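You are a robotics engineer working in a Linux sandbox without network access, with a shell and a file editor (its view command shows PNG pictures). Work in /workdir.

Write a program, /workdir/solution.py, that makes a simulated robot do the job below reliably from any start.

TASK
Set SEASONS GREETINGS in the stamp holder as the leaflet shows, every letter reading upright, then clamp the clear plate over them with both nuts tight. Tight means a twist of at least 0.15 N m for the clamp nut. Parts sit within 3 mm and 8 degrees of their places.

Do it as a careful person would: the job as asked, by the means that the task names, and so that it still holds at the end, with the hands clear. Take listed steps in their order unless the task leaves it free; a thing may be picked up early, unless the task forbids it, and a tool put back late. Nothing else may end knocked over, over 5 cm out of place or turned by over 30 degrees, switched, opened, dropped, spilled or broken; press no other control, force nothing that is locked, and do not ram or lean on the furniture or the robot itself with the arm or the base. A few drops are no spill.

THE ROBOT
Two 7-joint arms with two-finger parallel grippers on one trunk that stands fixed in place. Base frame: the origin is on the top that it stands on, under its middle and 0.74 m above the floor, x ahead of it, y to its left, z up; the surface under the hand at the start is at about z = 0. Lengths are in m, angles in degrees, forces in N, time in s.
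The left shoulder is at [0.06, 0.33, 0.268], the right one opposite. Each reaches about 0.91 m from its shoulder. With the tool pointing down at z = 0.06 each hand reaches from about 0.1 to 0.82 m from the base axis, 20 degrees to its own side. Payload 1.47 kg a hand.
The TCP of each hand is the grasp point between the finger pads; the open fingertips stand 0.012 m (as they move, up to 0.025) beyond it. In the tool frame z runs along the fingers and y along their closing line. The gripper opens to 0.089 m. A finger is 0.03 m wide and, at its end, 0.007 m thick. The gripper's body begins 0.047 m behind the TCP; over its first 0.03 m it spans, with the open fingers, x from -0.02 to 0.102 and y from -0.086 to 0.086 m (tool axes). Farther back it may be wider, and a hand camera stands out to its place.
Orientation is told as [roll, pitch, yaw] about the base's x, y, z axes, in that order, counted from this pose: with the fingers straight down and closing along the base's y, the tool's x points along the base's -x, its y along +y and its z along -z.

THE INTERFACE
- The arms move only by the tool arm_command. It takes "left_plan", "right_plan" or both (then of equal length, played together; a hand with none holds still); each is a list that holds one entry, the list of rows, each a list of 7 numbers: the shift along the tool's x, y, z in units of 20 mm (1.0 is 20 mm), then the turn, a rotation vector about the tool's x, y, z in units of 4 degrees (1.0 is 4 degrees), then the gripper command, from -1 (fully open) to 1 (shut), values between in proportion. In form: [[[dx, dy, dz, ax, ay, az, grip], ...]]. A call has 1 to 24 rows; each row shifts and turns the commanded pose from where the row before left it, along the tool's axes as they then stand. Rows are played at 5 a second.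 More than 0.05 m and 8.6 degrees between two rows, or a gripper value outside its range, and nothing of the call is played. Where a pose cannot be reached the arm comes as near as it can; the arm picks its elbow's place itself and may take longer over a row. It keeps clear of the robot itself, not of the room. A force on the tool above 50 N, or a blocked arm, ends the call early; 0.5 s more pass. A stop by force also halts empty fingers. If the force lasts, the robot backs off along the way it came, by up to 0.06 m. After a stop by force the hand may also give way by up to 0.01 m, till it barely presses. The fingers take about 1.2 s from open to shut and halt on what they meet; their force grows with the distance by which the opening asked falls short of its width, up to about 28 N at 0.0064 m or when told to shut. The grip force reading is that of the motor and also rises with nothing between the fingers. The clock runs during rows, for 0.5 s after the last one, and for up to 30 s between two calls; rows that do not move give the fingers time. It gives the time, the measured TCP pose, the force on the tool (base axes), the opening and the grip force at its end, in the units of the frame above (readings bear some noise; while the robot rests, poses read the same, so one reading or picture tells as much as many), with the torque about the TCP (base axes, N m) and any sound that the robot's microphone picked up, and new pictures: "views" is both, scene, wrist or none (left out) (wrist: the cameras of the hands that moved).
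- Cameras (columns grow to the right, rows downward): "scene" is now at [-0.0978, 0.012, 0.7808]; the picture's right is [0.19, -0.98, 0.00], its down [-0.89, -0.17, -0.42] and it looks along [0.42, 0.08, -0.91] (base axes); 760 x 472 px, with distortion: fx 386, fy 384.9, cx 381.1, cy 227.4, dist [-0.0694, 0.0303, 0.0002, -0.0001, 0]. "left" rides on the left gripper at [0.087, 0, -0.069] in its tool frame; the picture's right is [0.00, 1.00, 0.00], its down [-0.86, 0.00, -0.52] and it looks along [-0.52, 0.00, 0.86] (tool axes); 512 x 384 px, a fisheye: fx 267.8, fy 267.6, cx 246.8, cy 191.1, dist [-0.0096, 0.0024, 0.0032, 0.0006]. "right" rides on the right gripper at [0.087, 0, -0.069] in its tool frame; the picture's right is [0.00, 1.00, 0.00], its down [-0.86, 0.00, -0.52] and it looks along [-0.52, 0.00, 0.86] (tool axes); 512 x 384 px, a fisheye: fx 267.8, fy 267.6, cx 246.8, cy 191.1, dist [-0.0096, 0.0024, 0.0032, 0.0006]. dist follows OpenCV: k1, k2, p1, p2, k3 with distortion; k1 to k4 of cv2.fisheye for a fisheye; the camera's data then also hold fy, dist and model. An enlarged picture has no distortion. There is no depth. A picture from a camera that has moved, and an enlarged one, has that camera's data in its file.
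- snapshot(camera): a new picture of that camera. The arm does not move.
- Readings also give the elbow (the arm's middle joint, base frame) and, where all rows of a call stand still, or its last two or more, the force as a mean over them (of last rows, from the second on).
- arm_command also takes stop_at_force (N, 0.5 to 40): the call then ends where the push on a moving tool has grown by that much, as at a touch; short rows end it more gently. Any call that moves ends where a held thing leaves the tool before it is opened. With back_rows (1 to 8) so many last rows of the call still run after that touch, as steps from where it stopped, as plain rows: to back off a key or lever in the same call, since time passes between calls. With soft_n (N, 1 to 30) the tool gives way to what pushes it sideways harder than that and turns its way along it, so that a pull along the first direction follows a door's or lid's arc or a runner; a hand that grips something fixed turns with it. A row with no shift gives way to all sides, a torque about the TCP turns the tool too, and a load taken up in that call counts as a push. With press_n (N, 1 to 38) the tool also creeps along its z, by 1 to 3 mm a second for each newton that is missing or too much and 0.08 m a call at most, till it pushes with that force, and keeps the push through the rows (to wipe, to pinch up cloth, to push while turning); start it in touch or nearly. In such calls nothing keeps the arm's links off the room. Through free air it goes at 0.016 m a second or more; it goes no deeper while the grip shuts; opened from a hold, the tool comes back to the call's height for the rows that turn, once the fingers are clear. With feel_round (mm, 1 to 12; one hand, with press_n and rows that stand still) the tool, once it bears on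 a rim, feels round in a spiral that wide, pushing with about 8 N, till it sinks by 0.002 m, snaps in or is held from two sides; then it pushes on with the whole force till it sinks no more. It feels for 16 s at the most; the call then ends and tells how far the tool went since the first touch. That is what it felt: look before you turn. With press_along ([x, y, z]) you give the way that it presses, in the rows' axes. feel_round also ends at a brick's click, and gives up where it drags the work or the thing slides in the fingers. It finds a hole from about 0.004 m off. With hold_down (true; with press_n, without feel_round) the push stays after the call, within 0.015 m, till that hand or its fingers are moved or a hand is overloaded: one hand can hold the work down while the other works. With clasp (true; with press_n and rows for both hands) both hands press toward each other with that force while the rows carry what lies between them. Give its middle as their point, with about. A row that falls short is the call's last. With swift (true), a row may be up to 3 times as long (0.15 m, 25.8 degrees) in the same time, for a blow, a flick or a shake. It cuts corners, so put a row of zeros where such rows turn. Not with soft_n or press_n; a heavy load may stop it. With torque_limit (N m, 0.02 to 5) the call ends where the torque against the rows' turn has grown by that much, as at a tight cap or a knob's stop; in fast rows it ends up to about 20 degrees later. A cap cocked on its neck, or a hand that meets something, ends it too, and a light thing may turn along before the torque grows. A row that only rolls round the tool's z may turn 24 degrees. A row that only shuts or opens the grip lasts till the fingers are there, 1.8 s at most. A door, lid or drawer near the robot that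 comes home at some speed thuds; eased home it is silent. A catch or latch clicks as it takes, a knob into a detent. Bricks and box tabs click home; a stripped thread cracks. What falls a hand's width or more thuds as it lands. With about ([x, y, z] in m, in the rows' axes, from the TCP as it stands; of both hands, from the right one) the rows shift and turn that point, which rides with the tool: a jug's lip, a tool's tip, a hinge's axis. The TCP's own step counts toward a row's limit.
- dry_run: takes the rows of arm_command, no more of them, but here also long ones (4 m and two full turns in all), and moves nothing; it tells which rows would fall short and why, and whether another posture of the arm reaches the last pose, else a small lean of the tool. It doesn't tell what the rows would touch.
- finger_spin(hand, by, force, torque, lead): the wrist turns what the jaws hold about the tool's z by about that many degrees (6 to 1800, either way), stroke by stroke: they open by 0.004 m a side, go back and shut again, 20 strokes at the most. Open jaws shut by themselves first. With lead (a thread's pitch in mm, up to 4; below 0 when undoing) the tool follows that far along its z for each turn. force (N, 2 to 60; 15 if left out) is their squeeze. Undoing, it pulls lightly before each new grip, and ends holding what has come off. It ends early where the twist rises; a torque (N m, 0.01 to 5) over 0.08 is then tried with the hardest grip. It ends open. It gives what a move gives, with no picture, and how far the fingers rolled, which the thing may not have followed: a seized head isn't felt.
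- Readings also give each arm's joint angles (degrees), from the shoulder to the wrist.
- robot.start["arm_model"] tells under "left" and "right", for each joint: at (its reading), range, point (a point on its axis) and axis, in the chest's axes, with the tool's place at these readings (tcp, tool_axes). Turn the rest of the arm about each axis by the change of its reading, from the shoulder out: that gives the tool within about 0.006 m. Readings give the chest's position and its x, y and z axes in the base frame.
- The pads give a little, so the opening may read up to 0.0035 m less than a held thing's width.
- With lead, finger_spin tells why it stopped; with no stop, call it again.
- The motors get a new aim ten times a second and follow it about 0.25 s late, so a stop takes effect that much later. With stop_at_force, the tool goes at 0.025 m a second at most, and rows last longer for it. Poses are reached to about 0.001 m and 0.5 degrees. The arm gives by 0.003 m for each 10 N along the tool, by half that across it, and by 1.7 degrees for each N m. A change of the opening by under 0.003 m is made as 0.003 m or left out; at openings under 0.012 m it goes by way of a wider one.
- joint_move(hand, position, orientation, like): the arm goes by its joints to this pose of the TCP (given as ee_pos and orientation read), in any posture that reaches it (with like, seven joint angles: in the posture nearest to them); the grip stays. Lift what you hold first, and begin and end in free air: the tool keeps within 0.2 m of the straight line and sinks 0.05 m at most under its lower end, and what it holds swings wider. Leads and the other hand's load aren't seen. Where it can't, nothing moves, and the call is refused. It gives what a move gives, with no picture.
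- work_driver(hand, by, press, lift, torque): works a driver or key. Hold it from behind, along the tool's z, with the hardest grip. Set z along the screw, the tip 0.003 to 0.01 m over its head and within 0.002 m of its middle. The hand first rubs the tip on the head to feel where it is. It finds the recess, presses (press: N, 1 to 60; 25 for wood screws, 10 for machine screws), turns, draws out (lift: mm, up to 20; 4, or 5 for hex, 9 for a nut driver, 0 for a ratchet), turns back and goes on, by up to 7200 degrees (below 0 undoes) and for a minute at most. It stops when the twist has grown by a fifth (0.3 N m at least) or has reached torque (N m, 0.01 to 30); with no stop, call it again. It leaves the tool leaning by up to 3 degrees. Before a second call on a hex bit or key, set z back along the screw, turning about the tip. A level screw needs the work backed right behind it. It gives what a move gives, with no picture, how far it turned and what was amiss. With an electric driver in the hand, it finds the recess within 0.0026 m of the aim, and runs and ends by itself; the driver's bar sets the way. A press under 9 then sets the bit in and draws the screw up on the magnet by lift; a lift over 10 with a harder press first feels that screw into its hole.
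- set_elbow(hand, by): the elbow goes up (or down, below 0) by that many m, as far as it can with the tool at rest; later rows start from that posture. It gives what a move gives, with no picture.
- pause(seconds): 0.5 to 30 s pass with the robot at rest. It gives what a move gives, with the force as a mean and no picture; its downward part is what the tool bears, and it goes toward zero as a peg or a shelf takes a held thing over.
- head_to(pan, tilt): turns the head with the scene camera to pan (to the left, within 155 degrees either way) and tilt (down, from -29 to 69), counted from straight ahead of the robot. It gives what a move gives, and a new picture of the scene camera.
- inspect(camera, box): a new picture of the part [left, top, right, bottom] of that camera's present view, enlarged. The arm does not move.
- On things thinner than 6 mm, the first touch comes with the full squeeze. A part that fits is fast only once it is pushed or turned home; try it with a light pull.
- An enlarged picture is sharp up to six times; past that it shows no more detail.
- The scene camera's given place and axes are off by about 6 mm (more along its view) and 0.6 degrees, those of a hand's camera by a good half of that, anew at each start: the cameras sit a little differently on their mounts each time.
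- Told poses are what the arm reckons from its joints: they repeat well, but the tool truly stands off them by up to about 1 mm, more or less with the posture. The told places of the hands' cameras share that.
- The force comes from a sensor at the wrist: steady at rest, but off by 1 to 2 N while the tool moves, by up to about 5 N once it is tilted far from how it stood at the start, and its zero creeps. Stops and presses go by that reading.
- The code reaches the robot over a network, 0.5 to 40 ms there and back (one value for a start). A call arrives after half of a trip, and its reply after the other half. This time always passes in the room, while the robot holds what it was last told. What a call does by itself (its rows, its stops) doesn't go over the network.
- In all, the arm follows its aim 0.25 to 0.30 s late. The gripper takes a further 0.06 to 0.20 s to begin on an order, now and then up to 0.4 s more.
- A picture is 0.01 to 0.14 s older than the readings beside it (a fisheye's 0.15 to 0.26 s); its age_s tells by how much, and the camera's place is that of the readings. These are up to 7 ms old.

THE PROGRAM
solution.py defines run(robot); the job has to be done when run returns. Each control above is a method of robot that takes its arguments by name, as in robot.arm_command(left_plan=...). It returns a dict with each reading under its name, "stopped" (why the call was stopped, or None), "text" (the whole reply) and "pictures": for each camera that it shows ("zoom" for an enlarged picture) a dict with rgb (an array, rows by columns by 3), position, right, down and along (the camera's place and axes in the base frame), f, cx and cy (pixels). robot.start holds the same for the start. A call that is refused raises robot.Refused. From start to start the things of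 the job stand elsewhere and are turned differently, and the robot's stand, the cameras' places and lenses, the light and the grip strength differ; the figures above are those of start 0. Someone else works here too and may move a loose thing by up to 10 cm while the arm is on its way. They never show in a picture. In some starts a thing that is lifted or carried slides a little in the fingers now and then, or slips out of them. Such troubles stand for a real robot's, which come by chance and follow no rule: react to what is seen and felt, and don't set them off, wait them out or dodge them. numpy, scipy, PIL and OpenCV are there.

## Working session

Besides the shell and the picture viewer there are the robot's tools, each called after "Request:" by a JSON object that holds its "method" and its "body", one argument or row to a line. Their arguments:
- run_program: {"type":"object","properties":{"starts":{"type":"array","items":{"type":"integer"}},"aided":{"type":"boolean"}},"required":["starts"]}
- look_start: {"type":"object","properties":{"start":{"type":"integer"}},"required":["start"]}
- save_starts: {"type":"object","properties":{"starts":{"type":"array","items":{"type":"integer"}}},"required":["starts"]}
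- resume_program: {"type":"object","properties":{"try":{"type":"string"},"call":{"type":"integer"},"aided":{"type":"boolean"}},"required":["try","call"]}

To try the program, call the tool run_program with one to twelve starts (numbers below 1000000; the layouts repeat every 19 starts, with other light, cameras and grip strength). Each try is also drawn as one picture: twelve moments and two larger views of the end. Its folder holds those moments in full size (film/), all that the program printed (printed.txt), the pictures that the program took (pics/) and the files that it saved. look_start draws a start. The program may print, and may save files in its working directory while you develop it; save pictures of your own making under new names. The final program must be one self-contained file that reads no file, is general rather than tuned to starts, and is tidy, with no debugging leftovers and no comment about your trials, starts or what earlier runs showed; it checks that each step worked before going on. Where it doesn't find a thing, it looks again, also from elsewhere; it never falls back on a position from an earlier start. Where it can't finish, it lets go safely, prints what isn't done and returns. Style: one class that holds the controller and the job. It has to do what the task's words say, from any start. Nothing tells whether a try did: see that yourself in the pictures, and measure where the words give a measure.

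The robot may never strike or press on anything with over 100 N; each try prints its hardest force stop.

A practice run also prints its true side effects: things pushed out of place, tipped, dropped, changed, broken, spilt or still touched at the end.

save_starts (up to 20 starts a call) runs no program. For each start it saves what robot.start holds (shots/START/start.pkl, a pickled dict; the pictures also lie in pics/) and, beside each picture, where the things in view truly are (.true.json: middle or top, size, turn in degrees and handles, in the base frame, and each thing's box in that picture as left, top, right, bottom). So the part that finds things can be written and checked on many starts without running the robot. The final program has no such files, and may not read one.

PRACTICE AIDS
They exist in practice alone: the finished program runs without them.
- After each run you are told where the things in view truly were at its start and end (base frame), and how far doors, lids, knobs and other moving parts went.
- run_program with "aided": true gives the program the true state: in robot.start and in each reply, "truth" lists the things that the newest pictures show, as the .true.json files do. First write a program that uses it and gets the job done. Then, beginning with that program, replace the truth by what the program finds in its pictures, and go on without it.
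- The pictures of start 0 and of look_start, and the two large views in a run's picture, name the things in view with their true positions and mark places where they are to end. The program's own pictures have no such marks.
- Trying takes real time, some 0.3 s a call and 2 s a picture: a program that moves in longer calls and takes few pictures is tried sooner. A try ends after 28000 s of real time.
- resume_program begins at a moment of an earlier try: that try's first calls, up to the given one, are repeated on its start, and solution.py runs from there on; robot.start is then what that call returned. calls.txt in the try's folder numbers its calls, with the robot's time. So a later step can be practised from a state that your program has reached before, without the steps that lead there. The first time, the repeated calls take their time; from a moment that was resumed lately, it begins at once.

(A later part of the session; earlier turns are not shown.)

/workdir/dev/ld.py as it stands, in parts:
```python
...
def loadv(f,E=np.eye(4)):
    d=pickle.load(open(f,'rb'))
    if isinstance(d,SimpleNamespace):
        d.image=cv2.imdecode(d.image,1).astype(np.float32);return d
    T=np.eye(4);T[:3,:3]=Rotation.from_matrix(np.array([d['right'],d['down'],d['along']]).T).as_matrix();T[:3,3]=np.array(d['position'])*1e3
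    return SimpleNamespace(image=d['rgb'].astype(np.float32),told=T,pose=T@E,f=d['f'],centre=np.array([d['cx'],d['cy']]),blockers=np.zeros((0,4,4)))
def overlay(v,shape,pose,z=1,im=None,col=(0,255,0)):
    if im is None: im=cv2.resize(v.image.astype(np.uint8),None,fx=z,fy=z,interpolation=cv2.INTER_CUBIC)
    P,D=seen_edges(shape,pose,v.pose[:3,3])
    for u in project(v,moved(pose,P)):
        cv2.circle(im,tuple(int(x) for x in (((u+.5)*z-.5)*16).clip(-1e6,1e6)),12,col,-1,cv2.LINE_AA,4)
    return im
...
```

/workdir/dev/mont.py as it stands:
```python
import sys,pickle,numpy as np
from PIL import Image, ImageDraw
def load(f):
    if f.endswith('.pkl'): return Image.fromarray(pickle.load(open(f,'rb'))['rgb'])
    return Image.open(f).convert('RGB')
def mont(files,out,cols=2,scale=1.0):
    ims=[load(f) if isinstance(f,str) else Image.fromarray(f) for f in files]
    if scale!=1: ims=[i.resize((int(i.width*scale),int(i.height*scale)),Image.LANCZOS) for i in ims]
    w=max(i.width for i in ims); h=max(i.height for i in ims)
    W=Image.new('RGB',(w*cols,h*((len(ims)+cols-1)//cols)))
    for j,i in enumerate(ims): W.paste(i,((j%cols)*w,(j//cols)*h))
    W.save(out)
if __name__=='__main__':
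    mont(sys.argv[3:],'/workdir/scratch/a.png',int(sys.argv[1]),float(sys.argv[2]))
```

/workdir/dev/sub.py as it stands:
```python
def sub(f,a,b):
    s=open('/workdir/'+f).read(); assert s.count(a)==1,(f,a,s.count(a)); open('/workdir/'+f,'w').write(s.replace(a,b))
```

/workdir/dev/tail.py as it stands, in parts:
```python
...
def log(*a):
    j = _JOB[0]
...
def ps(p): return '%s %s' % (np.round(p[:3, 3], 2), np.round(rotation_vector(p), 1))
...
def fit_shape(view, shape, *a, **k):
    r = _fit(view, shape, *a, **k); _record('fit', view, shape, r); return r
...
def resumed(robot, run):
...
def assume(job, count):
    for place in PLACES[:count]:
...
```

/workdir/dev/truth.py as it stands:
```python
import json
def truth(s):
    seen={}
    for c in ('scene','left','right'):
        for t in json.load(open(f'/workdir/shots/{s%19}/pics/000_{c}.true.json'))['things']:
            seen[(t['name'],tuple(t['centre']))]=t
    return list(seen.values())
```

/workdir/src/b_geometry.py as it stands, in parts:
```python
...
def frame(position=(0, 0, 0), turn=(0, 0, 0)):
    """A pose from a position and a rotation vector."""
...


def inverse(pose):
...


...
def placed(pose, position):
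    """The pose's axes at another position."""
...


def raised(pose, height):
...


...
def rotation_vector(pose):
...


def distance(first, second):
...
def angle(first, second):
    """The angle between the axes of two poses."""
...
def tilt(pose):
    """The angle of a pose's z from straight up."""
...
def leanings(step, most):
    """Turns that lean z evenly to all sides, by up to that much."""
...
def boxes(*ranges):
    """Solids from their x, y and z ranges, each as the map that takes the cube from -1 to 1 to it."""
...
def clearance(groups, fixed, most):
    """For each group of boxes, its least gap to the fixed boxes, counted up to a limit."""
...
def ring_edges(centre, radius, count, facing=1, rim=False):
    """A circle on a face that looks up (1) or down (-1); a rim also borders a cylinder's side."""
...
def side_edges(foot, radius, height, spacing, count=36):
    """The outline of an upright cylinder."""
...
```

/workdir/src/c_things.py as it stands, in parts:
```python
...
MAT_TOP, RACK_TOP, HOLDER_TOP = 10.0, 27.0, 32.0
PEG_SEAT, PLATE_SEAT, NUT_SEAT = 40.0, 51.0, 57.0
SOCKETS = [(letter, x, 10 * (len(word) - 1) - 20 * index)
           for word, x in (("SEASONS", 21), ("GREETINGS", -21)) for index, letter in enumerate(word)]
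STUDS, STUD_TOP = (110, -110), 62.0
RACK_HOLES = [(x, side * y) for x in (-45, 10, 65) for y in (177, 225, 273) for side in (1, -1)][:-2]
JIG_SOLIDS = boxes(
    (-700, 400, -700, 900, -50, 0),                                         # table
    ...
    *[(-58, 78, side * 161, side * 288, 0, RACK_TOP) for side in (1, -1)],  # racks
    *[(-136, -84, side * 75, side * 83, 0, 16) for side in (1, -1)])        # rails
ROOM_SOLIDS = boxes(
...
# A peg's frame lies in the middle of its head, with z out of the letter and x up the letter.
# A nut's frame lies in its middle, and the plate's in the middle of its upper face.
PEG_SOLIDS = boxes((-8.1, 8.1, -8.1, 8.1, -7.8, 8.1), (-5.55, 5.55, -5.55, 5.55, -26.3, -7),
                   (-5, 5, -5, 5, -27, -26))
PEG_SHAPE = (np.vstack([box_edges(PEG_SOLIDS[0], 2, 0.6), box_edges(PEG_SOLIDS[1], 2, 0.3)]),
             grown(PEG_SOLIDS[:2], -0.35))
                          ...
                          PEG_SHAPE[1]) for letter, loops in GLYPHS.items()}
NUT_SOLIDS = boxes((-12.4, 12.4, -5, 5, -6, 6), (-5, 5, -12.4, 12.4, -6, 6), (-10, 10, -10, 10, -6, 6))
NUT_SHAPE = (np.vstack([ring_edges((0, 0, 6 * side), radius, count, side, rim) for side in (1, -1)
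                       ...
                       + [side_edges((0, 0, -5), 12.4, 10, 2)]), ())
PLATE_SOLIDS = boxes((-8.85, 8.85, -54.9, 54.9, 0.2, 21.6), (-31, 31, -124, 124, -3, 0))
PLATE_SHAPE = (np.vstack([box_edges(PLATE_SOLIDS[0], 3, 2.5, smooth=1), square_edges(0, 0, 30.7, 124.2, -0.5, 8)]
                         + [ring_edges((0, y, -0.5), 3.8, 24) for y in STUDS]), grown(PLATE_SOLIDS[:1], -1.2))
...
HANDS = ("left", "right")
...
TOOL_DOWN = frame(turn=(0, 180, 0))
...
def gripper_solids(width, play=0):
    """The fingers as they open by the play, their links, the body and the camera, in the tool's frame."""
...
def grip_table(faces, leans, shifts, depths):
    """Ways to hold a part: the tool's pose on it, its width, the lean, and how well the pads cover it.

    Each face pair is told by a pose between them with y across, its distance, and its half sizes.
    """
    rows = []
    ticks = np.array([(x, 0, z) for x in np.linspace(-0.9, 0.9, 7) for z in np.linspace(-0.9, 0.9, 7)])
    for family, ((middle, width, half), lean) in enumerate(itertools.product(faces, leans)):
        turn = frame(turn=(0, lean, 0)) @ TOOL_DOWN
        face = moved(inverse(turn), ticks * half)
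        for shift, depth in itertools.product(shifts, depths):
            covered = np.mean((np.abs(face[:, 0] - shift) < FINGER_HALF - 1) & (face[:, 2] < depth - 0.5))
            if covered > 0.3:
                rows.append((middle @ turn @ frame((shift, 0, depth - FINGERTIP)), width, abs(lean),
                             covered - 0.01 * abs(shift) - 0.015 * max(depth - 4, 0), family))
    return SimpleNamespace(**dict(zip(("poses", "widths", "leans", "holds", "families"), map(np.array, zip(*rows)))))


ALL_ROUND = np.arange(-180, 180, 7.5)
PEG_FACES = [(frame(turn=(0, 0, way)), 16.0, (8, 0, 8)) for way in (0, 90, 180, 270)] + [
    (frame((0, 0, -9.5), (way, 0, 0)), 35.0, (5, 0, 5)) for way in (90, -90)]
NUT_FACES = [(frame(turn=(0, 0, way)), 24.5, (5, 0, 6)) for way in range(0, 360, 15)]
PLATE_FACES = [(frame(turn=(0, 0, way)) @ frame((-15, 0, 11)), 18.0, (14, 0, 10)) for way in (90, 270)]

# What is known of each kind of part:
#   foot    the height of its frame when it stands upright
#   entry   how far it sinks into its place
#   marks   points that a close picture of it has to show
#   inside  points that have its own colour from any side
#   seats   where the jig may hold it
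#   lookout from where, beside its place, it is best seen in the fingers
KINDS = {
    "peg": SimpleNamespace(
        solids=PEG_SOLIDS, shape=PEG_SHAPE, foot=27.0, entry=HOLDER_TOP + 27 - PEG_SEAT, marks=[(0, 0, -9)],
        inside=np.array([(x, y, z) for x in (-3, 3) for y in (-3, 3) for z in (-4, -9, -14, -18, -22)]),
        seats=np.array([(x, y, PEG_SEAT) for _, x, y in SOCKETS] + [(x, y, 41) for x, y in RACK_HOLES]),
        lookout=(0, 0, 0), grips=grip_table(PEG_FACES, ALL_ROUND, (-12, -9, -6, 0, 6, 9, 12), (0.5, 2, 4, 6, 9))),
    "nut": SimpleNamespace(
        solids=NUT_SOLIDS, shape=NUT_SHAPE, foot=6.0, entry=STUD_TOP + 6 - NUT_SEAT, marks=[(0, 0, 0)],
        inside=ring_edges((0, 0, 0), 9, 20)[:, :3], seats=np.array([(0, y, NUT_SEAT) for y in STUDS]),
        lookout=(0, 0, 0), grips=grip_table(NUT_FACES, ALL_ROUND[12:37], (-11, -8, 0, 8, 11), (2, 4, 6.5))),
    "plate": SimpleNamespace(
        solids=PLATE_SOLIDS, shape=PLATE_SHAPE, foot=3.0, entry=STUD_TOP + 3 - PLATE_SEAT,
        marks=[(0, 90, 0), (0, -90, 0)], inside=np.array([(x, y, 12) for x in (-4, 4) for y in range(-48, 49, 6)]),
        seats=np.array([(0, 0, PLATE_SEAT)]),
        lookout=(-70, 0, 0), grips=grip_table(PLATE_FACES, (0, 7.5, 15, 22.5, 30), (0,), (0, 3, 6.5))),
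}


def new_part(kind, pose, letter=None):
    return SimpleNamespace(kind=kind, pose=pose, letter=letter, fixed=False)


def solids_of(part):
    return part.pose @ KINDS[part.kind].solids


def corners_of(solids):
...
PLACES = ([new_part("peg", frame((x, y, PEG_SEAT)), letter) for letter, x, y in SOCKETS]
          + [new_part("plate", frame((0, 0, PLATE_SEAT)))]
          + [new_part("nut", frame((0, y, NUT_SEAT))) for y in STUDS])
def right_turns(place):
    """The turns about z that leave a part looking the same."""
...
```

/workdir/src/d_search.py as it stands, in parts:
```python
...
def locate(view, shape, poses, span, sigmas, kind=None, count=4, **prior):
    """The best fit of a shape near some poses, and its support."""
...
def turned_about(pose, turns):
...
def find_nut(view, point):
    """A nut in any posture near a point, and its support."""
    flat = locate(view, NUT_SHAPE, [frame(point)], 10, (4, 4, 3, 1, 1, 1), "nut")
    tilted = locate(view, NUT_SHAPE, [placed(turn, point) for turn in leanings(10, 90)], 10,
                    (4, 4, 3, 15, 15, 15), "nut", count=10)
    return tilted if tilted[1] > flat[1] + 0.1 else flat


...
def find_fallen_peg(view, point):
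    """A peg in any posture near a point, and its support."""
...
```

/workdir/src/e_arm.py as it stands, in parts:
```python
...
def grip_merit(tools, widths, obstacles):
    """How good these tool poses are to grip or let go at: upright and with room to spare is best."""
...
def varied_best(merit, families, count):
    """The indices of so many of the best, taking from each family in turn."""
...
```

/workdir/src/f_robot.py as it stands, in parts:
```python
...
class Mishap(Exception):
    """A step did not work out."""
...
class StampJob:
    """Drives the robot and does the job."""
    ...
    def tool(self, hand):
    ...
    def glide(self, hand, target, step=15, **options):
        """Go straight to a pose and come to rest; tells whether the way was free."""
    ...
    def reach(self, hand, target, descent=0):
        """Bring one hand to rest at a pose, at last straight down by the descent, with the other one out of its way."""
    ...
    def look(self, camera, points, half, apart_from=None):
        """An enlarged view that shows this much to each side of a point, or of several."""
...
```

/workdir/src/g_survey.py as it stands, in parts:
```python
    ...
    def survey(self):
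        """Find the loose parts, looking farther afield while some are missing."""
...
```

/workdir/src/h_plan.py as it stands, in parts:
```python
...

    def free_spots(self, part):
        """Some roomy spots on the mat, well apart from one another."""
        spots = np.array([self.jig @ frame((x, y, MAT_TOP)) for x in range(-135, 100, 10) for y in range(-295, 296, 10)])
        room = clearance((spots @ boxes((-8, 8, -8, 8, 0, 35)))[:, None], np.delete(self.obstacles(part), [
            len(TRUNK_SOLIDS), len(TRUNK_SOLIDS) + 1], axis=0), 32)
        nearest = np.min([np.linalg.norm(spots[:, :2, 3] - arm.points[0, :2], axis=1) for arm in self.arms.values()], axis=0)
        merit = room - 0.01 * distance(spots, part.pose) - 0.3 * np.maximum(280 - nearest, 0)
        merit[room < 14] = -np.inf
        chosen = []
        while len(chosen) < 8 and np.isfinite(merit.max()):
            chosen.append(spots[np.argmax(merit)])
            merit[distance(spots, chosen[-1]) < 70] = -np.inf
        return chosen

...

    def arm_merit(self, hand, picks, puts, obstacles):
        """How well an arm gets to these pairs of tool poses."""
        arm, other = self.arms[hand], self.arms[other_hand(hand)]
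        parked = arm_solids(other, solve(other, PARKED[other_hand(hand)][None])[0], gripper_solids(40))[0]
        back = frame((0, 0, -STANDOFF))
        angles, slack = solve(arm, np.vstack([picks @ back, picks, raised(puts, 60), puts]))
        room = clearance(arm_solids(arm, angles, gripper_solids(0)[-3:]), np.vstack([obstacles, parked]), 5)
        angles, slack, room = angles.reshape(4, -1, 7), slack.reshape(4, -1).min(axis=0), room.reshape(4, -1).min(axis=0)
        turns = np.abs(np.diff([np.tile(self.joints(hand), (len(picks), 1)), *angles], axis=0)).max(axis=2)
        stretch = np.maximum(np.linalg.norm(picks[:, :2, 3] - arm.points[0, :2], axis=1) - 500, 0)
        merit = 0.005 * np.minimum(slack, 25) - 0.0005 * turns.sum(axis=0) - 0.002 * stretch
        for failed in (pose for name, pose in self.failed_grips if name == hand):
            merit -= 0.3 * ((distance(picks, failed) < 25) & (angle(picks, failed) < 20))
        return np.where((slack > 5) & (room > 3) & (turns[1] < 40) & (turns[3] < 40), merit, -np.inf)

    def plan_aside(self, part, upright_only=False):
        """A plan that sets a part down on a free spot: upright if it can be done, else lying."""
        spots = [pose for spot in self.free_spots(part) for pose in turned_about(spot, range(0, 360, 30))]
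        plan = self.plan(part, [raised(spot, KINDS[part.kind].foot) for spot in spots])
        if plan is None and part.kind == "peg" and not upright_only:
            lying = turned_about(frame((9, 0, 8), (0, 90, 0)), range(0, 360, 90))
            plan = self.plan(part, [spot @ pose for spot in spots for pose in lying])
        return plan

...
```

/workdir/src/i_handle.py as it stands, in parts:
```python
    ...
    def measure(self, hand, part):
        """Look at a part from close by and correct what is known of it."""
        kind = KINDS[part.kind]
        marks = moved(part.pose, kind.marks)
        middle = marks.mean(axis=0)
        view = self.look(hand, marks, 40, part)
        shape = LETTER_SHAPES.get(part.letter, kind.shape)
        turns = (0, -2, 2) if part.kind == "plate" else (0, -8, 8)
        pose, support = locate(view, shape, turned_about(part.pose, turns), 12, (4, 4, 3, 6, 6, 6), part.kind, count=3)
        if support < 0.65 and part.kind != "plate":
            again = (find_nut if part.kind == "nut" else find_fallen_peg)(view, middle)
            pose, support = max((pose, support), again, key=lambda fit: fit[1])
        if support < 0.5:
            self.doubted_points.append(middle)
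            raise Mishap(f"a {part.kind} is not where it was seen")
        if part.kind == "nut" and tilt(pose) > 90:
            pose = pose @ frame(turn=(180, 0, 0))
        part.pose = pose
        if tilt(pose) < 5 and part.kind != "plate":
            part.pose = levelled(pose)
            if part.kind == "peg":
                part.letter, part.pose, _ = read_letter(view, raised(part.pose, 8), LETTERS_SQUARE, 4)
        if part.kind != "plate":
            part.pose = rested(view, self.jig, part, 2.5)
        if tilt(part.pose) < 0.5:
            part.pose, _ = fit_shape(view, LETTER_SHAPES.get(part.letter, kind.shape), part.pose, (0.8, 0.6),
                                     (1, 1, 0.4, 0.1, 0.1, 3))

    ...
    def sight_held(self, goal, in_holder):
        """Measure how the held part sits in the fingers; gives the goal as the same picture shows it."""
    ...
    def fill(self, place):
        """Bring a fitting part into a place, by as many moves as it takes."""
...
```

View /workdir/scratch/a.png

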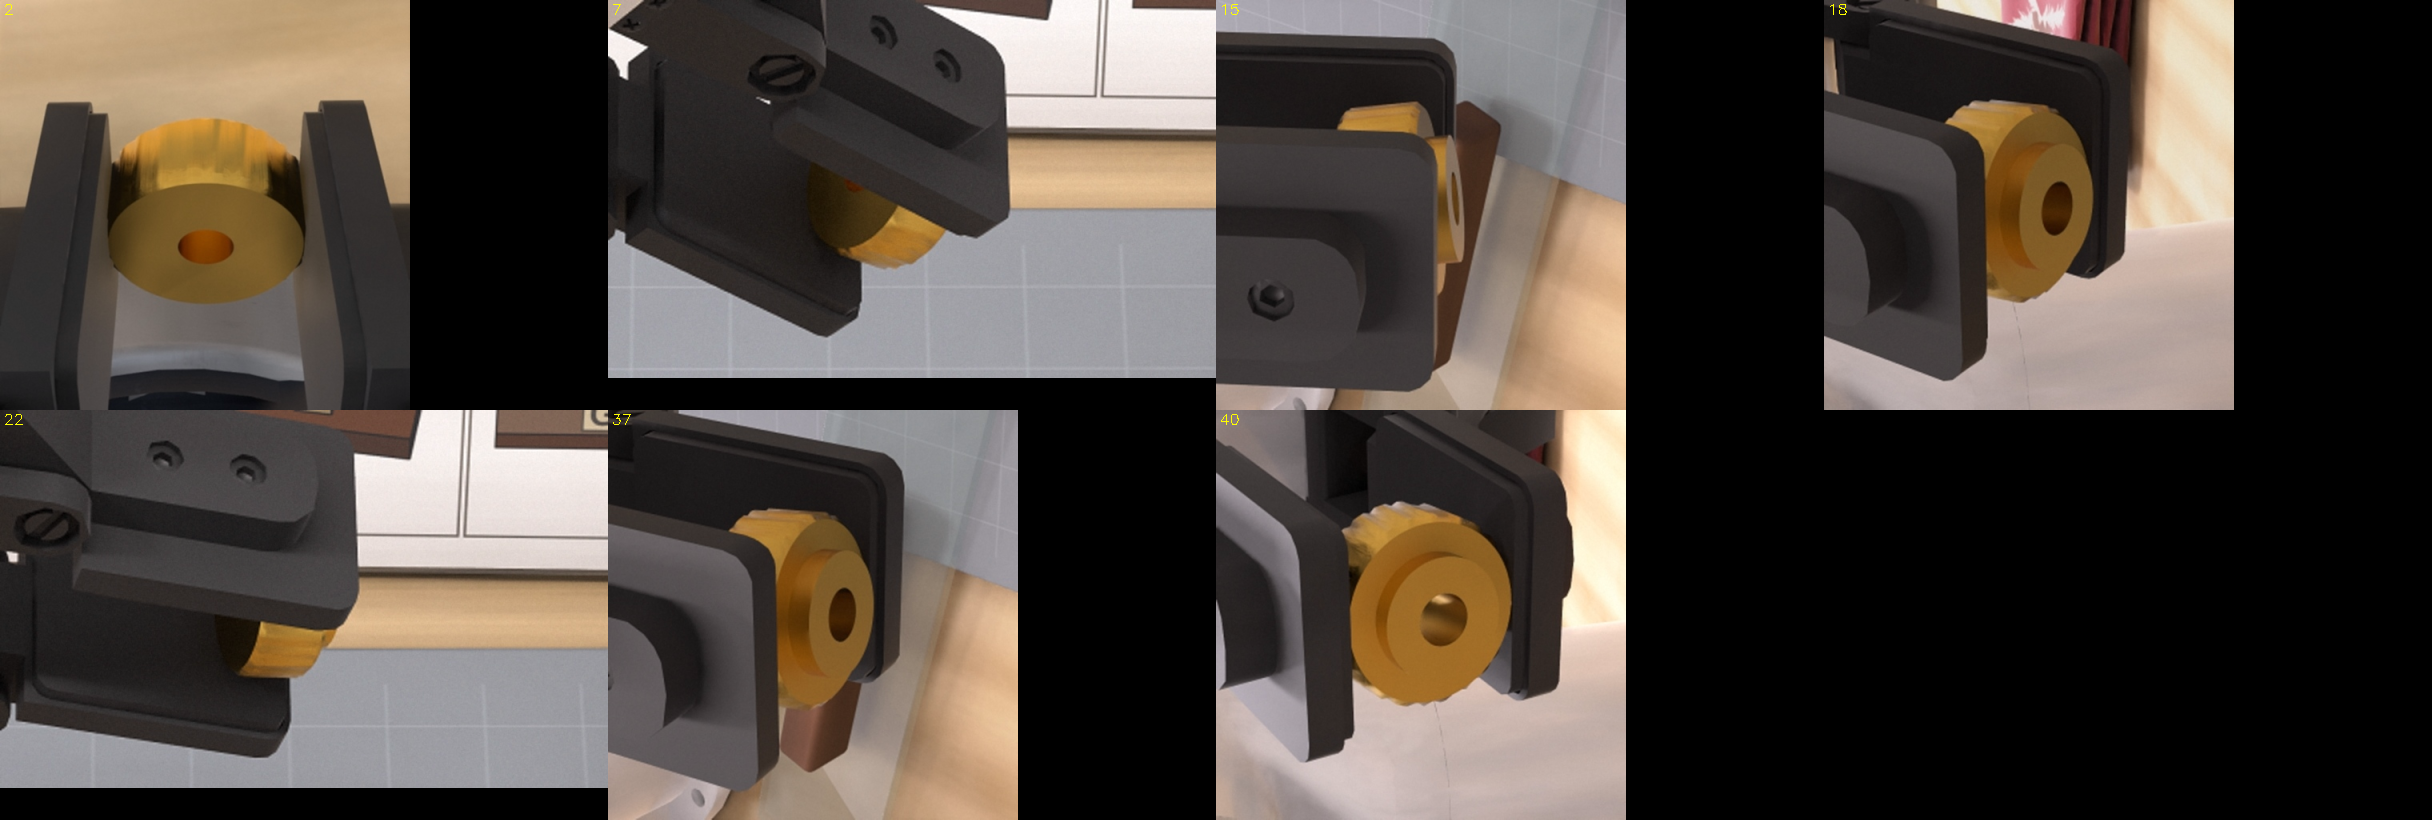

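```bash
cd /workdir; python3 - <<'E'
exec(open('dev/sub.py').read())
f='src/c_things.py'
s=open(f).read()
a=s.index('NUT_SOLIDS = ');b=s.index('PLATE_SOLIDS = ')
s=s[:a]+'''NUT_SOLIDS = boxes((-12.4, 12.4, -5, 5, -5, 5), (-5, 5, -12.4, 12.4, -5, 5), (-9.5, 9.5, -9.5, 9.5, -5, 5),
                   (-6.5, 6.5, -6.5, 6.5, -8, -5))
NUT_SHAPE = (np.vstack([ring_edges((0, 0, 5), 11.8, 36, 1, True), ring_edges((0, 0, 5), 3.3, 14),
                        ring_edges((0, 0, -5), 11.9, 36, -1, True), ring_edges((0, 0, -8), 3.3, 14, -1),
                        ring_edges((0, 0, -8), 7.8, 24, -1, True), side_edges((0, 0, -4), 12.3, 8, 2)]),
             np.array([frame(turn=(0, 0, way)) @ solid for way in range(0, 180, 30)
                       for solid in boxes((-11, 11, -3, 3, -4.6, 4.6), (-7, 7, -2, 2, -7.6, -4))]))
'''+s[b:]
open(f,'w').write(s)
E
cat > dev/m20.py <<'E'
exec(open('/workdir/dev/ld.py').read())
D=glob.glob('/workdir/runs/022*')[0];ims=[]
def shp(p):
    h,c,rc,rb=p
    return np.vstack([ring_edges((0, 0, 5), 11.8, 36, 1, True), ring_edges((0, 0, 5), 3.3, 14),ring_edges((0, 0, 5-h), rb, 36, -1, True), ring_edges((0, 0, 5-h-c), 3.3, 14, -1),ring_edges((0, 0, 5-h-c), rc, 24, -1, True), side_edges((0, 0, -4), 12.3, 8, 2)]),NUT_SHAPE[1]
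V=[]
for i,lean in ((18,50),(37,75),(40,75),(15,50)):
    v=loadv(D+'/v%04d.pkl'%i);t=frame((300,0,250))@frame(turn=(-lean,0,0))@frame(turn=(0,0,180))@TOOL_DOWN
    v.blockers=t@gripper_solids(24.3)[:4];pose=t@frame((0,0,21))@TOOL_DOWN
    pose,s=locate(v,NUT_SHAPE,[pose],6,(3,3,3,2,2,2));V.append((v,pose));print(i,s,(inverse(t)@pose)[:3,3]);ims.append(overlay(v,NUT_SHAPE,pose,1))
D2=glob.glob('/workdir/runs/019*')[0]
for i,p in ((55,(132.2,-22.3,8)),(58,(132.2,-22.3,8)),(68,(119.4,-155.8,8)),(71,(119.4,-155.8,8))):
    v=loadv(D2+'/v%04d.pkl'%i);pose,s=locate(v,NUT_SHAPE,[frame(p)],6,(3,3,3,2,2,2));print(i,s,pose[:3,3],rotation_vector(pose));V.append((v,pose));ims.append(overlay(v,NUT_SHAPE,pose,1))
mont(ims,'/workdir/scratch/a.png',4)
p0=np.array([10,3,7.8,11.9])
for k,vals in enumerate(((8.5,9,9.5,10,10.5),(2.5,3,3.5,4),(7.4,7.6,7.8,8,8.2),(11.7,11.9,12.1,12.3))):
    for x in vals:
        p=p0.copy();p[k]=x;print(k,x,np.array([fit_shape(v,shp(p),pose,(1,.7,.5),(3,3,3,2,2,2))[1] for v,pose in V]))
E
python3 dev/m20.py
```

```text
18 0.6746667960630356 [ 1.46  1.62 20.41]
37 0.7352378047111394 [ 0.95  0.53 19.28]
40 0.6796421397649945 [ 0.83 -0.2  19.86]
15 0.5752218834924779 [ 0.53 -1.09 19.58]
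55 0.8854267179525215 [132.49 -22.96   8.99] [-0.82 -0.24  0.02]
58 0.9117322038388836 [132.71 -22.37   8.55] [ 0.36 -0.74  0.03]
68 0.880717172864062 [ 119.28 -155.94    8.1 ] [ 0.25 -0.31  0.07]
71 0.8743114893018288 [ 119.51 -155.68    8.5 ] [ 0.47 -0.26  0.06]
0 8.5 [0.41 0.37 0.55 0.52 0.85 0.84 0.81 0.83]
0 9 [0.61 0.58 0.61 0.54 0.87 0.83 0.84 0.85]
0 9.5 [0.68 0.7  0.64 0.65 0.88 0.88 0.88 0.86]
0 10 [0.7  0.75 0.69 0.57 0.89 0.92 0.88 0.88]
0 10.5 [0.7  0.74 0.69 0.63 0.89 0.92 0.87 0.88]
1 2.5 [0.73 0.73 0.72 0.66 0.89 0.92 0.88 0.88]
1 3 [0.7  0.75 0.69 0.57 0.89 0.92 0.88 0.88]
1 3.5 [0.7  0.74 0.64 0.62 0.89 0.92 0.88 0.88]
1 4 [0.44 0.49 0.55 0.59 0.89 0.92 0.88 0.88]
2 7.4 [0.57 0.66 0.59 0.61 0.89 0.92 0.88 0.88]
2 7.6 [0.67 0.72 0.64 0.62 0.89 0.92 0.88 0.88]
2 7.8 [0.7  0.75 0.69 0.57 0.89 0.92 0.88 0.88]
2 8 [0.73 0.77 0.76 0.58 0.89 0.92 0.88 0.88]
2 8.2 [0.72 0.74 0.77 0.57 0.89 0.92 0.88 0.88]
3 11.7 [0.78 0.79 0.76 0.61 0.89 0.89 0.88 0.85]
3 11.9 [0.7  0.75 0.69 0.57 0.89 0.92 0.88 0.88]
3 12.1 [0.69 0.72 0.64 0.57 0.89 0.92 0.86 0.88]
3 12.3 [0.66 0.7  0.6  0.57 0.87 0.89 0.84 0.88]
```

View /workdir/scratch/a.png

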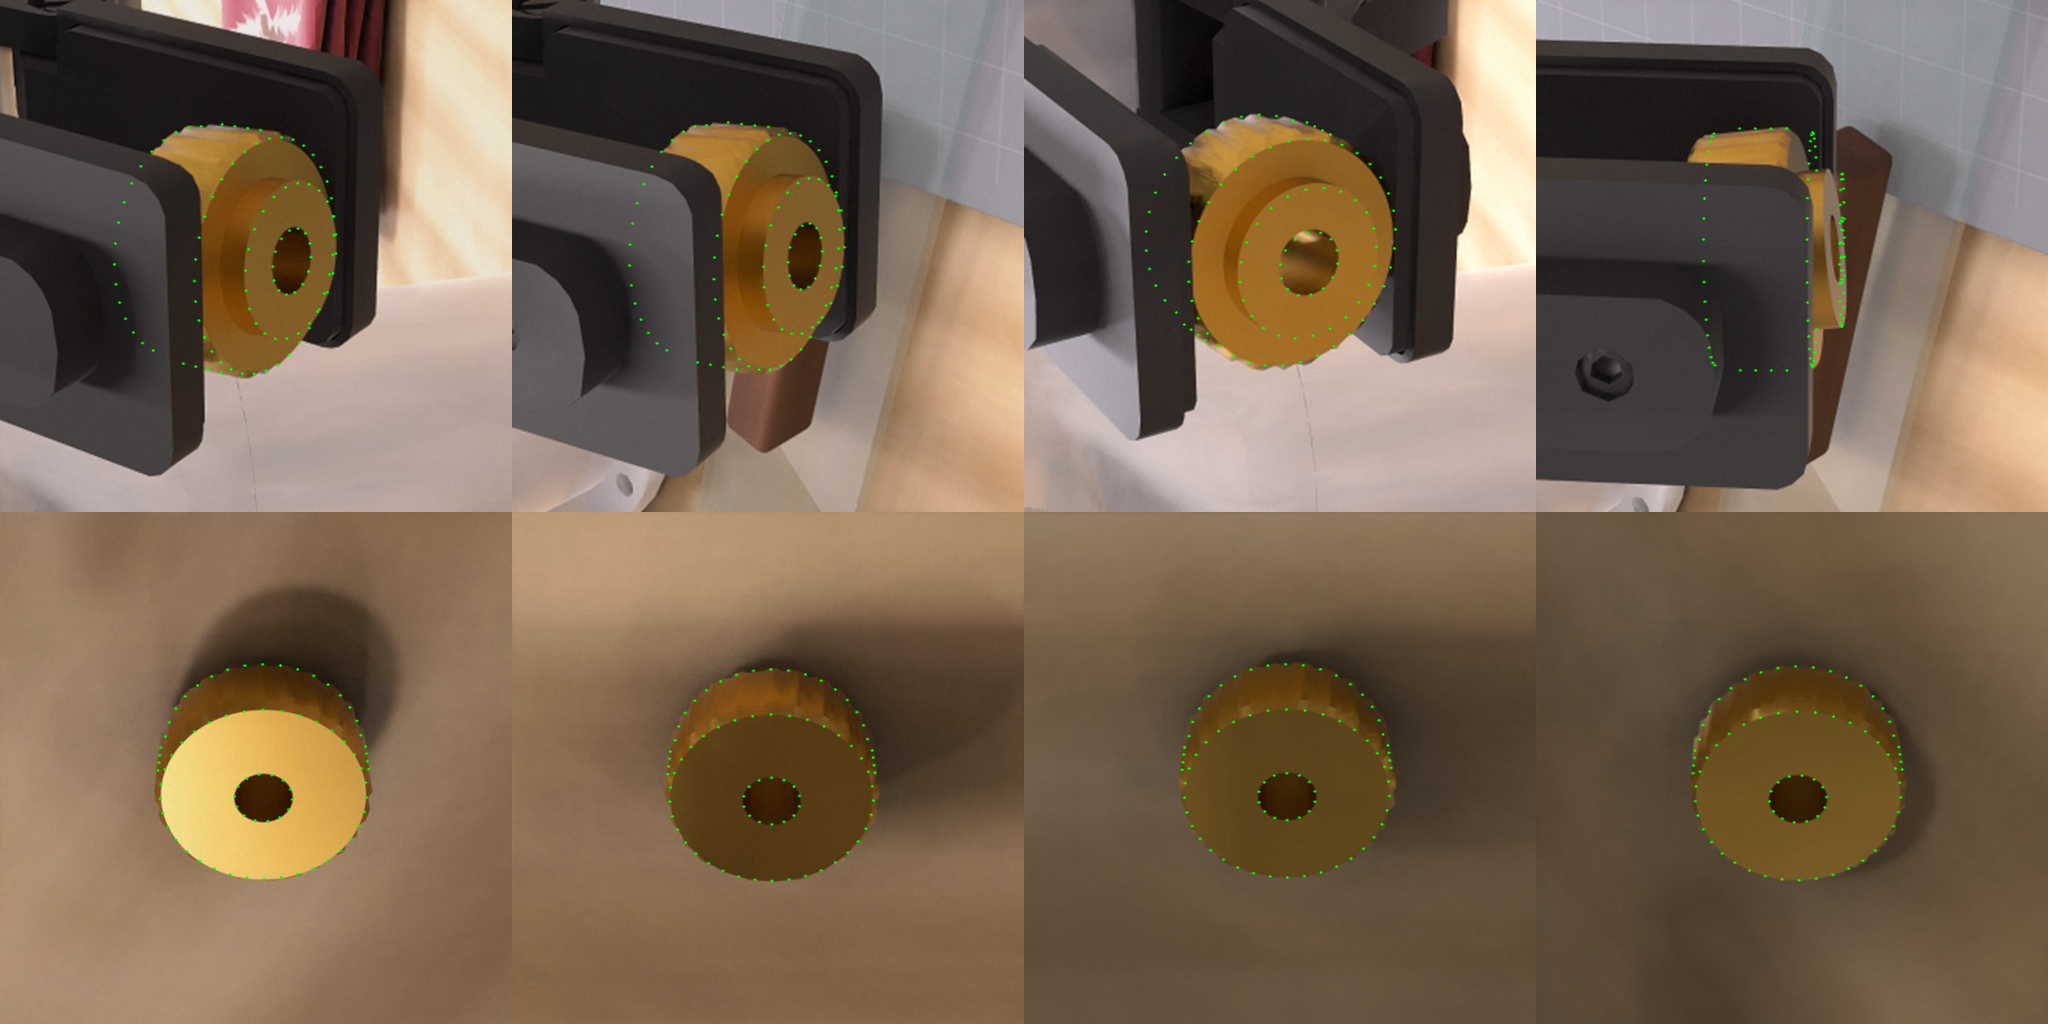

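```bash
cd /workdir; python3 - <<'E'
exec(open('dev/sub.py').read())
f='src/c_things.py'
sub(f,"ring_edges((0, 0, -5), 11.9, 36, -1, True)","ring_edges((0, 0, -5), 11.8, 36, -1, True)")
sub(f,"ring_edges((0, 0, -8), 7.8, 24, -1, True)","ring_edges((0, 0, -8), 8, 24, -1, True)")
sub(f,"""             np.array([frame(turn=(0, 0, way)) @ solid for way in range(0, 180, 30)
                       for solid in boxes((-11, 11, -3, 3, -4.6, 4.6), (-7, 7, -2, 2, -7.6, -4))]))""",
"""             np.array([frame(turn=(0, 0, way)) @ boxes((-10.5, 10.5, -4.3, 4.3, -4.6, 4.6))[0] for way in (0, 45, 90, 135)]))""")
sub(f,"PEG_SEAT, PLATE_SEAT, NUT_SEAT = 40.0, 51.0, 57.0","PEG_SEAT, PLATE_SEAT, NUT_SEAT = 40.0, 52.0, 60.0")
sub(f,"side * 75, side * 83, 0, 16)","side * 75, side * 83, 0, 18)")
sub(f,"(-31, 31, -124, 124, -3, 0))","(-31, 31, -124, 124, -4, 0))")
sub(f,"A nut's frame lies in its middle, and the plate's in the middle of its upper face.","A nut's frame lies in the middle of its knurl, with z away from its collar.\n# The plate's frame lies in the middle of its upper face.")
sub(f,'"""Ways to hold a part: the tool\'s pose on it, its width, the lean, and how well the pads cover it.','"""Ways to hold a part: the tool\'s pose on it, its width, and how well the pads cover it.')
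sub(f,"width, abs(lean),\n","width,\n")
sub(f,'("poses", "widths", "leans", "holds", "families")','("poses", "widths", "holds", "families")')
s=open(f).read()
a=s.index('ALL_ROUND = ');b=s.index('def new_part')
s=s[:a]+'''ALL_ROUND = np.arange(-180, 180, 7.5)
HEAD_FACES = [(frame(turn=(0, 0, way)), 16.0, (8, 0, 8)) for way in (0, 90, 180, 270)]
END_FACES = [(frame((0, 0, -9.5), (way, 0, 0)), 35.0, (5, 0, 5)) for way in (90, -90)]
PEG_SPOTS = (-12, -9, -6, 0, 6, 9, 12), (0.5, 2, 4, 6, 9)
NUT_FACES = [(frame(turn=(0, 0, way)), 24.5, (5, 0, 5)) for way in range(0, 360, 15)]
PLATE_FACES = [(frame(turn=(0, 0, way)) @ frame((0, 0, 11)), 18.0, (14, 0, 10)) for way in (90, 270)]

# What is known of each kind of part:
#   foot        the height of its frame when it stands upright
#   entry       how far it sinks into its place
#   marks       points that a close picture of it has to show
#   inside      points that have its own colour from any side
#   seats       where the jig may hold it
#   lookout     where, counted from over its place, it is best seen in the fingers
#   grips       all ways to hold it; fine_grips are those that are good for setting it in its place
KINDS = {
    "peg": SimpleNamespace(
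        solids=PEG_SOLIDS, shape=PEG_SHAPE, foot=27.0, entry=HOLDER_TOP + 27 - PEG_SEAT, marks=[(0, 0, -9)],
        inside=np.array([(x, y, z) for x in (-3, 3) for y in (-3, 3) for z in (-4, -9, -14, -18, -22)]),
        seats=[(x, y, PEG_SEAT) for _, x, y in SOCKETS] + [(x, y, 41) for x, y in RACK_HOLES], lookout=(0, 0, 0),
        grips=grip_table(HEAD_FACES + END_FACES, ALL_ROUND, *PEG_SPOTS),
        fine_grips=grip_table(HEAD_FACES, (-15, -7.5, 0, 7.5, 15), *PEG_SPOTS)),
    "nut": SimpleNamespace(
        solids=NUT_SOLIDS, shape=NUT_SHAPE, foot=8.0, entry=STUD_TOP + 8 - NUT_SEAT, marks=[(0, 0, 0)],
        inside=ring_edges((0, 0, 0), 9, 20)[:, :3], seats=[(0, y, NUT_SEAT) for y in STUDS], lookout=(0, 0, 0),
        grips=grip_table(NUT_FACES, ALL_ROUND, (-11, -8, 0, 8, 11), (1, 3, 5.5)),
        fine_grips=grip_table(NUT_FACES, (0,), (0,), (3, 5.5))),
    "plate": SimpleNamespace(
        solids=PLATE_SOLIDS, shape=PLATE_SHAPE, foot=4.0, entry=STUD_TOP + 4 - PLATE_SEAT,
        marks=[(0, 90, 0), (0, -90, 0)], inside=np.array([(x, y, 12) for x in (-4, 4) for y in range(-48, 49, 6)]),
        seats=[(0, 0, PLATE_SEAT)], lookout=(-70, 0, 0),
        grips=grip_table(PLATE_FACES, ALL_ROUND[18:31], (0,), (0, 3, 6.5)),
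        fine_grips=grip_table([(pose @ frame((-15, 0, 0)), *rest) for pose, *rest in PLATE_FACES],
                              (0, 7.5, 15), (0,), (3, 6.5))),
}


'''+s[b:]
open(f,'w').write(s)
f='src/d_search.py'
sub(f,'''    flat = locate(view, NUT_SHAPE, [frame(point)], 10, (4, 4, 3, 1, 1, 1), "nut")
    tilted = locate(view, NUT_SHAPE, [placed(turn, point) for turn in leanings(10, 90)], 10,
                    (4, 4, 3, 15, 15, 15), "nut", count=10)
    return tilted if tilted[1] > flat[1] + 0.1 else flat
''','''    flat = max((locate(view, NUT_SHAPE, [frame(point, (turn, 0, 0))], 10, (4, 4, 3, 1, 1, 1), "nut")
                for turn in (0, 180)), key=lambda fit: fit[1])
    tilted = locate(view, NUT_SHAPE, [placed(turn, point) for turn in leanings(10, 180)], 10,
                    (4, 4, 3, 15, 15, 15), "nut", count=14)
    return tilted if tilted[1] > flat[1] + 0.1 else flat
''')
f='src/h_plan.py'
s=open(f).read()
a=s.index('    def free_spots');b=s.index('    def arm_merit');c=s.index('    def plan_aside')
s=s[:a]+'''    def free_spots(self, part, shunned):
        """Some roomy spots on the mat, well apart from one another and from the shunned boxes."""
        spots = np.array([self.jig @ frame((x, y, MAT_TOP)) for x in range(-135, 100, 10) for y in range(-295, 296, 10)])
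        standing = (spots @ boxes((-8, 8, -8, 8, 0, 35)))[:, None]
        obstacles = self.obstacles(part)
        room = clearance(standing, obstacles[corners_of(obstacles)[..., 2].max(axis=1) > MAT_TOP + 1], 32)
        nearest = np.min([np.linalg.norm(spots[:, :2, 3] - arm.points[0, :2], axis=1) for arm in self.arms.values()], axis=0)
        merit = room - 0.01 * distance(spots, part.pose) - 0.3 * np.maximum(280 - nearest, 0)
        merit[(room < 14) | (clearance(standing, shunned, 60) < 60)] = -np.inf
        chosen = []
        while len(chosen) < 8 and np.isfinite(merit.max()):
            chosen.append(spots[np.argmax(merit)])
            merit[distance(spots, chosen[-1]) < 70] = -np.inf
        return chosen

    def plan(self, part, goals, table):
        """The best hand, grip and goal to take a part to one of some poses, or None."""
        if not goals:
            return None
        obstacles, goals = self.obstacles(part), np.array(goals)
        picks = part.pose @ table.poses
        put_leans = np.degrees(np.arccos(np.clip(-goals[:, 2, :3] @ table.poses[:, :3, 2].T, -1, 1))).min(axis=0)
        grips = np.flatnonzero((tilt(picks) > 110) & (put_leans < 70))
        merit = table.holds[grips] + grip_merit(picks[grips], table.widths[grips], obstacles)
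        merit += 0.2 * np.any([angle(picks[grips], self.tool(hand)) < 12 for hand in HANDS], axis=0)
        chosen = varied_best(merit - 0.03 * np.sqrt(put_leans[grips]), table.families[grips], 9000 // len(goals))
        grips, merit = np.repeat(grips[chosen], len(goals)), np.repeat(merit[chosen], len(goals))
        goals = np.tile(goals, (len(chosen), 1, 1))
        puts = goals @ table.poses[grips]
        merit += grip_merit(puts, table.widths[grips], obstacles)
        best, found = -np.inf, None
        order = np.argsort(-merit)[:np.isfinite(merit).sum()]
        for start in range(0, len(order), 250):
            batch = order[start:start + 250]
            for hand in HANDS:
                total = merit[batch] + self.arm_merit(hand, picks[grips[batch]], puts[batch], obstacles)
                if total.max() > best:
                    best, index = total.max(), batch[np.argmax(total)]
                    found = SimpleNamespace(part=part, hand=hand, grip=table.poses[grips[index]],
                                            width=table.widths[grips[index]], goal=goals[index], place=None)
            if found is not None:
                break
        return found

'''+s[b:c]+'''    def plan_aside(self, part, shunned=np.zeros((0, 4, 4))):
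        """A plan that sets a part down on a free spot: upright if it can be done, else on its side."""
        kind = KINDS[part.kind]
        if part.kind == "plate":
            rails = self.jig @ frame(PLATE_REST)
            free = clearance(raised(rails, 3) @ kind.solids[None], self.obstacles(part), 2)[0] > 1
            return self.plan(part, turned_about(rails, (0, 180)) if free else [], kind.grips)
        spots = [pose for spot in self.free_spots(part, shunned) for pose in turned_about(spot, range(0, 360, 30))]
        sides = (turned_about(frame((9, 0, 8), (0, 90, 0)), range(0, 360, 90)) if part.kind == "peg"
                 else turned_about(frame((0, 0, 12.3), (0, 90, 0)), range(0, 360, 15)))
        return (self.plan(part, [raised(spot, kind.foot) for spot in spots], kind.grips)
                or self.plan(part, [spot @ side for spot in spots[:len(spots) * 4 // len(sides)] for side in sides], kind.grips))

    def plan_for(self, place):
        """The next move that brings a fitting part nearer to a place."""
        goals = turned_about(self.jig @ place.pose, right_turns(place))
        loose = [part for part in self.parts if not part.fixed]
        fitting = [part for part in loose if part.kind == place.kind and part.letter in (place.letter, None)]
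        fitting.sort(key=lambda part: (part.letter is None, tilt(part.pose) > 8, min(
            distance(part.pose, self.tool(hand)) for hand in HANDS)))
        needed = goals[0] @ KINDS[place.kind].solids
        for part in loose:
            if part.kind != "plate" and clearance(solids_of(part)[None], needed, 2)[0] < 2:
                return self.plan_aside(part, needed)
        for part in fitting:
            plan = self.plan(part, goals, KINDS[part.kind].fine_grips)
            if plan is not None:
                plan.place = place
            if plan := plan or self.plan_aside(part):
                return plan
        for part in fitting:
            needed = solids_of(part)
            if part.kind == "plate":
                needed = np.vstack([needed, self.jig @ frame(PLATE_REST) @ PLATE_SOLIDS])
            rooms = clearance(np.array([solids_of(other)[:2] for other in loose]), needed, 45)
            for room, other in sorted(zip(rooms, loose), key=lambda entry: entry[0]):
                if other is not part and room < 45 and (plan := self.plan_aside(other, needed)):
                    return plan
        return None
'''
open(f,'w').write(s)
sub('src/c_things.py',"STUDS, STUD_TOP = (110, -110), 62.0\n","STUDS, STUD_TOP = (110, -110), 62.0\nPLATE_REST = (-110, 0, 22)\n")
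f='src/i_handle.py'
sub(f,'''        if support < 0.65 and part.kind != "plate":
            again = (find_nut if part.kind == "nut" else find_fallen_peg)(view, middle)
            pose, support = max((pose, support), again, key=lambda fit: fit[1])''','''        if part.kind == "nut":
            pose, support = find_nut(view, middle)
        elif part.kind == "peg" and support < 0.65:
            pose, support = max((pose, support), find_fallen_peg(view, middle), key=lambda fit: fit[1])''')
sub(f,'''        if part.kind == "nut" and tilt(pose) > 90:
            pose = pose @ frame(turn=(180, 0, 0))
''','')
E
cat > dev/x4.py <<'E'
def run(robot):
    job = resumed(robot, '013'); assume(job, 16)
    try:
        job.survey()
        job.fill(PLACES[16])
        StampJob.put = put_nut
        job.fill(PLACES[17])
    except Mishap as e: print(e)
def put_nut(self, plan):
    hand, part = plan.hand, plan.part
    if not plan.place: return _put(self, plan)
    entry = KINDS[part.kind].entry
    self.reach(hand, raised(plan.goal, entry + 20) @ self.held.grip, 30)
    goal = self.sight_held(plan.goal, True)
    self.glide(hand, raised(goal, entry + 4) @ self.held.grip)
    self.glide(hand, raised(goal, entry - 6) @ self.held.grip, step=1, stop_at_force=3)
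    log('nut at', ps(self.tool(hand) @ inverse(self.held.grip)), 'goal', ps(goal))
    self.look(hand, goal[:3, 3], 40)
    raise Mishap('stop')
_put = StampJob.put
E
python3 dev/build.py dev/tail.py dev/x4.py
```

```text
1548 lines
```

Request:
{"method": "resume_program", "body": {
  "try": "013_start0",
  "call": 301
}}

```text
start 0: the program ran to its end; ended at 515 s after 82 calls; force stops 0; side effects: gs nut is still touched; picture: runs/023_start0/film.png
truly, at the start (base frame, m): peg letter s middle [0.399, 0.128, 0.028], turned -3.0 degrees; peg letter e middle [0.293, 0.307, 0.028], turned 160.0 degrees; peg letter a middle [0.233, -0.286, 0.028], turned 174.0 degrees; peg letter s middle [0.405, 0.187, 0.032], turned -90.0 degrees; peg letter o middle [0.306, -0.309, 0.028], turned 4.0 degrees; peg letter n middle [0.442, -0.265, 0.028], turned 29.0 degrees; peg letter s middle [0.445, -0.21, 0.028], turned -90.0 degrees; peg letter g middle [0.231, 0.303, 0.028], turned -90.0 degrees; peg letter r middle [0.423, -0.043, 0.028], turned 175.0 degrees; peg letter e middle [0.374, -0.301, 0.028], turned -45.0 degrees; peg letter e middle [0.371, 0.329, 0.028], turned -65.0 degrees; peg letter t middle [0.405, 0.235, 0.032], turned -180.0 degrees; peg letter i middle [0.259, -0.03, 0.028], turned -91.0 degrees; peg letter n middle [0.441, 0.272, 0.028], turned 37.0 degrees; peg letter g middle [0.254, -0.151, 0.028], turned -65.0 degrees; peg letter s middle [0.28, -0.101, 0.028], turned -173.0 degrees
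truly, at the end (base frame, m): peg letter s middle [0.361, 0.01, 0.031], turned -90.0 degrees; peg letter e middle [0.361, 0.05, 0.031], turned -90.0 degrees; peg letter a middle [0.361, 0.03, 0.031], turned -90.0 degrees; peg letter s middle [0.319, -0.071, 0.031], turned -91.0 degrees; peg letter o middle [0.361, -0.01, 0.031], turned 90.0 degrees; peg letter n middle [0.361, -0.03, 0.031], turned 90.0 degrees; peg letter s middle [0.36, 0.069, 0.031], turned -90.0 degrees; peg letter g middle [0.319, -0.051, 0.031], turned -90.0 degrees; peg letter r middle [0.319, 0.07, 0.031], turned -90.0 degrees; peg letter e middle [0.319, 0.029, 0.031], turned -90.0 degrees; peg letter e middle [0.319, 0.049, 0.031], turned -90.0 degrees; peg letter t middle [0.319, 0.01, 0.031], turned -90.0 degrees; peg letter i middle [0.319, -0.01, 0.031], turned -90.0 degrees; peg letter n middle [0.319, -0.031, 0.031], turned -90.0 degrees; peg letter g middle [0.319, 0.09, 0.031], turned -90.0 degrees; peg letter s middle [0.361, -0.05, 0.031], turned -90.0 degrees
stop
```

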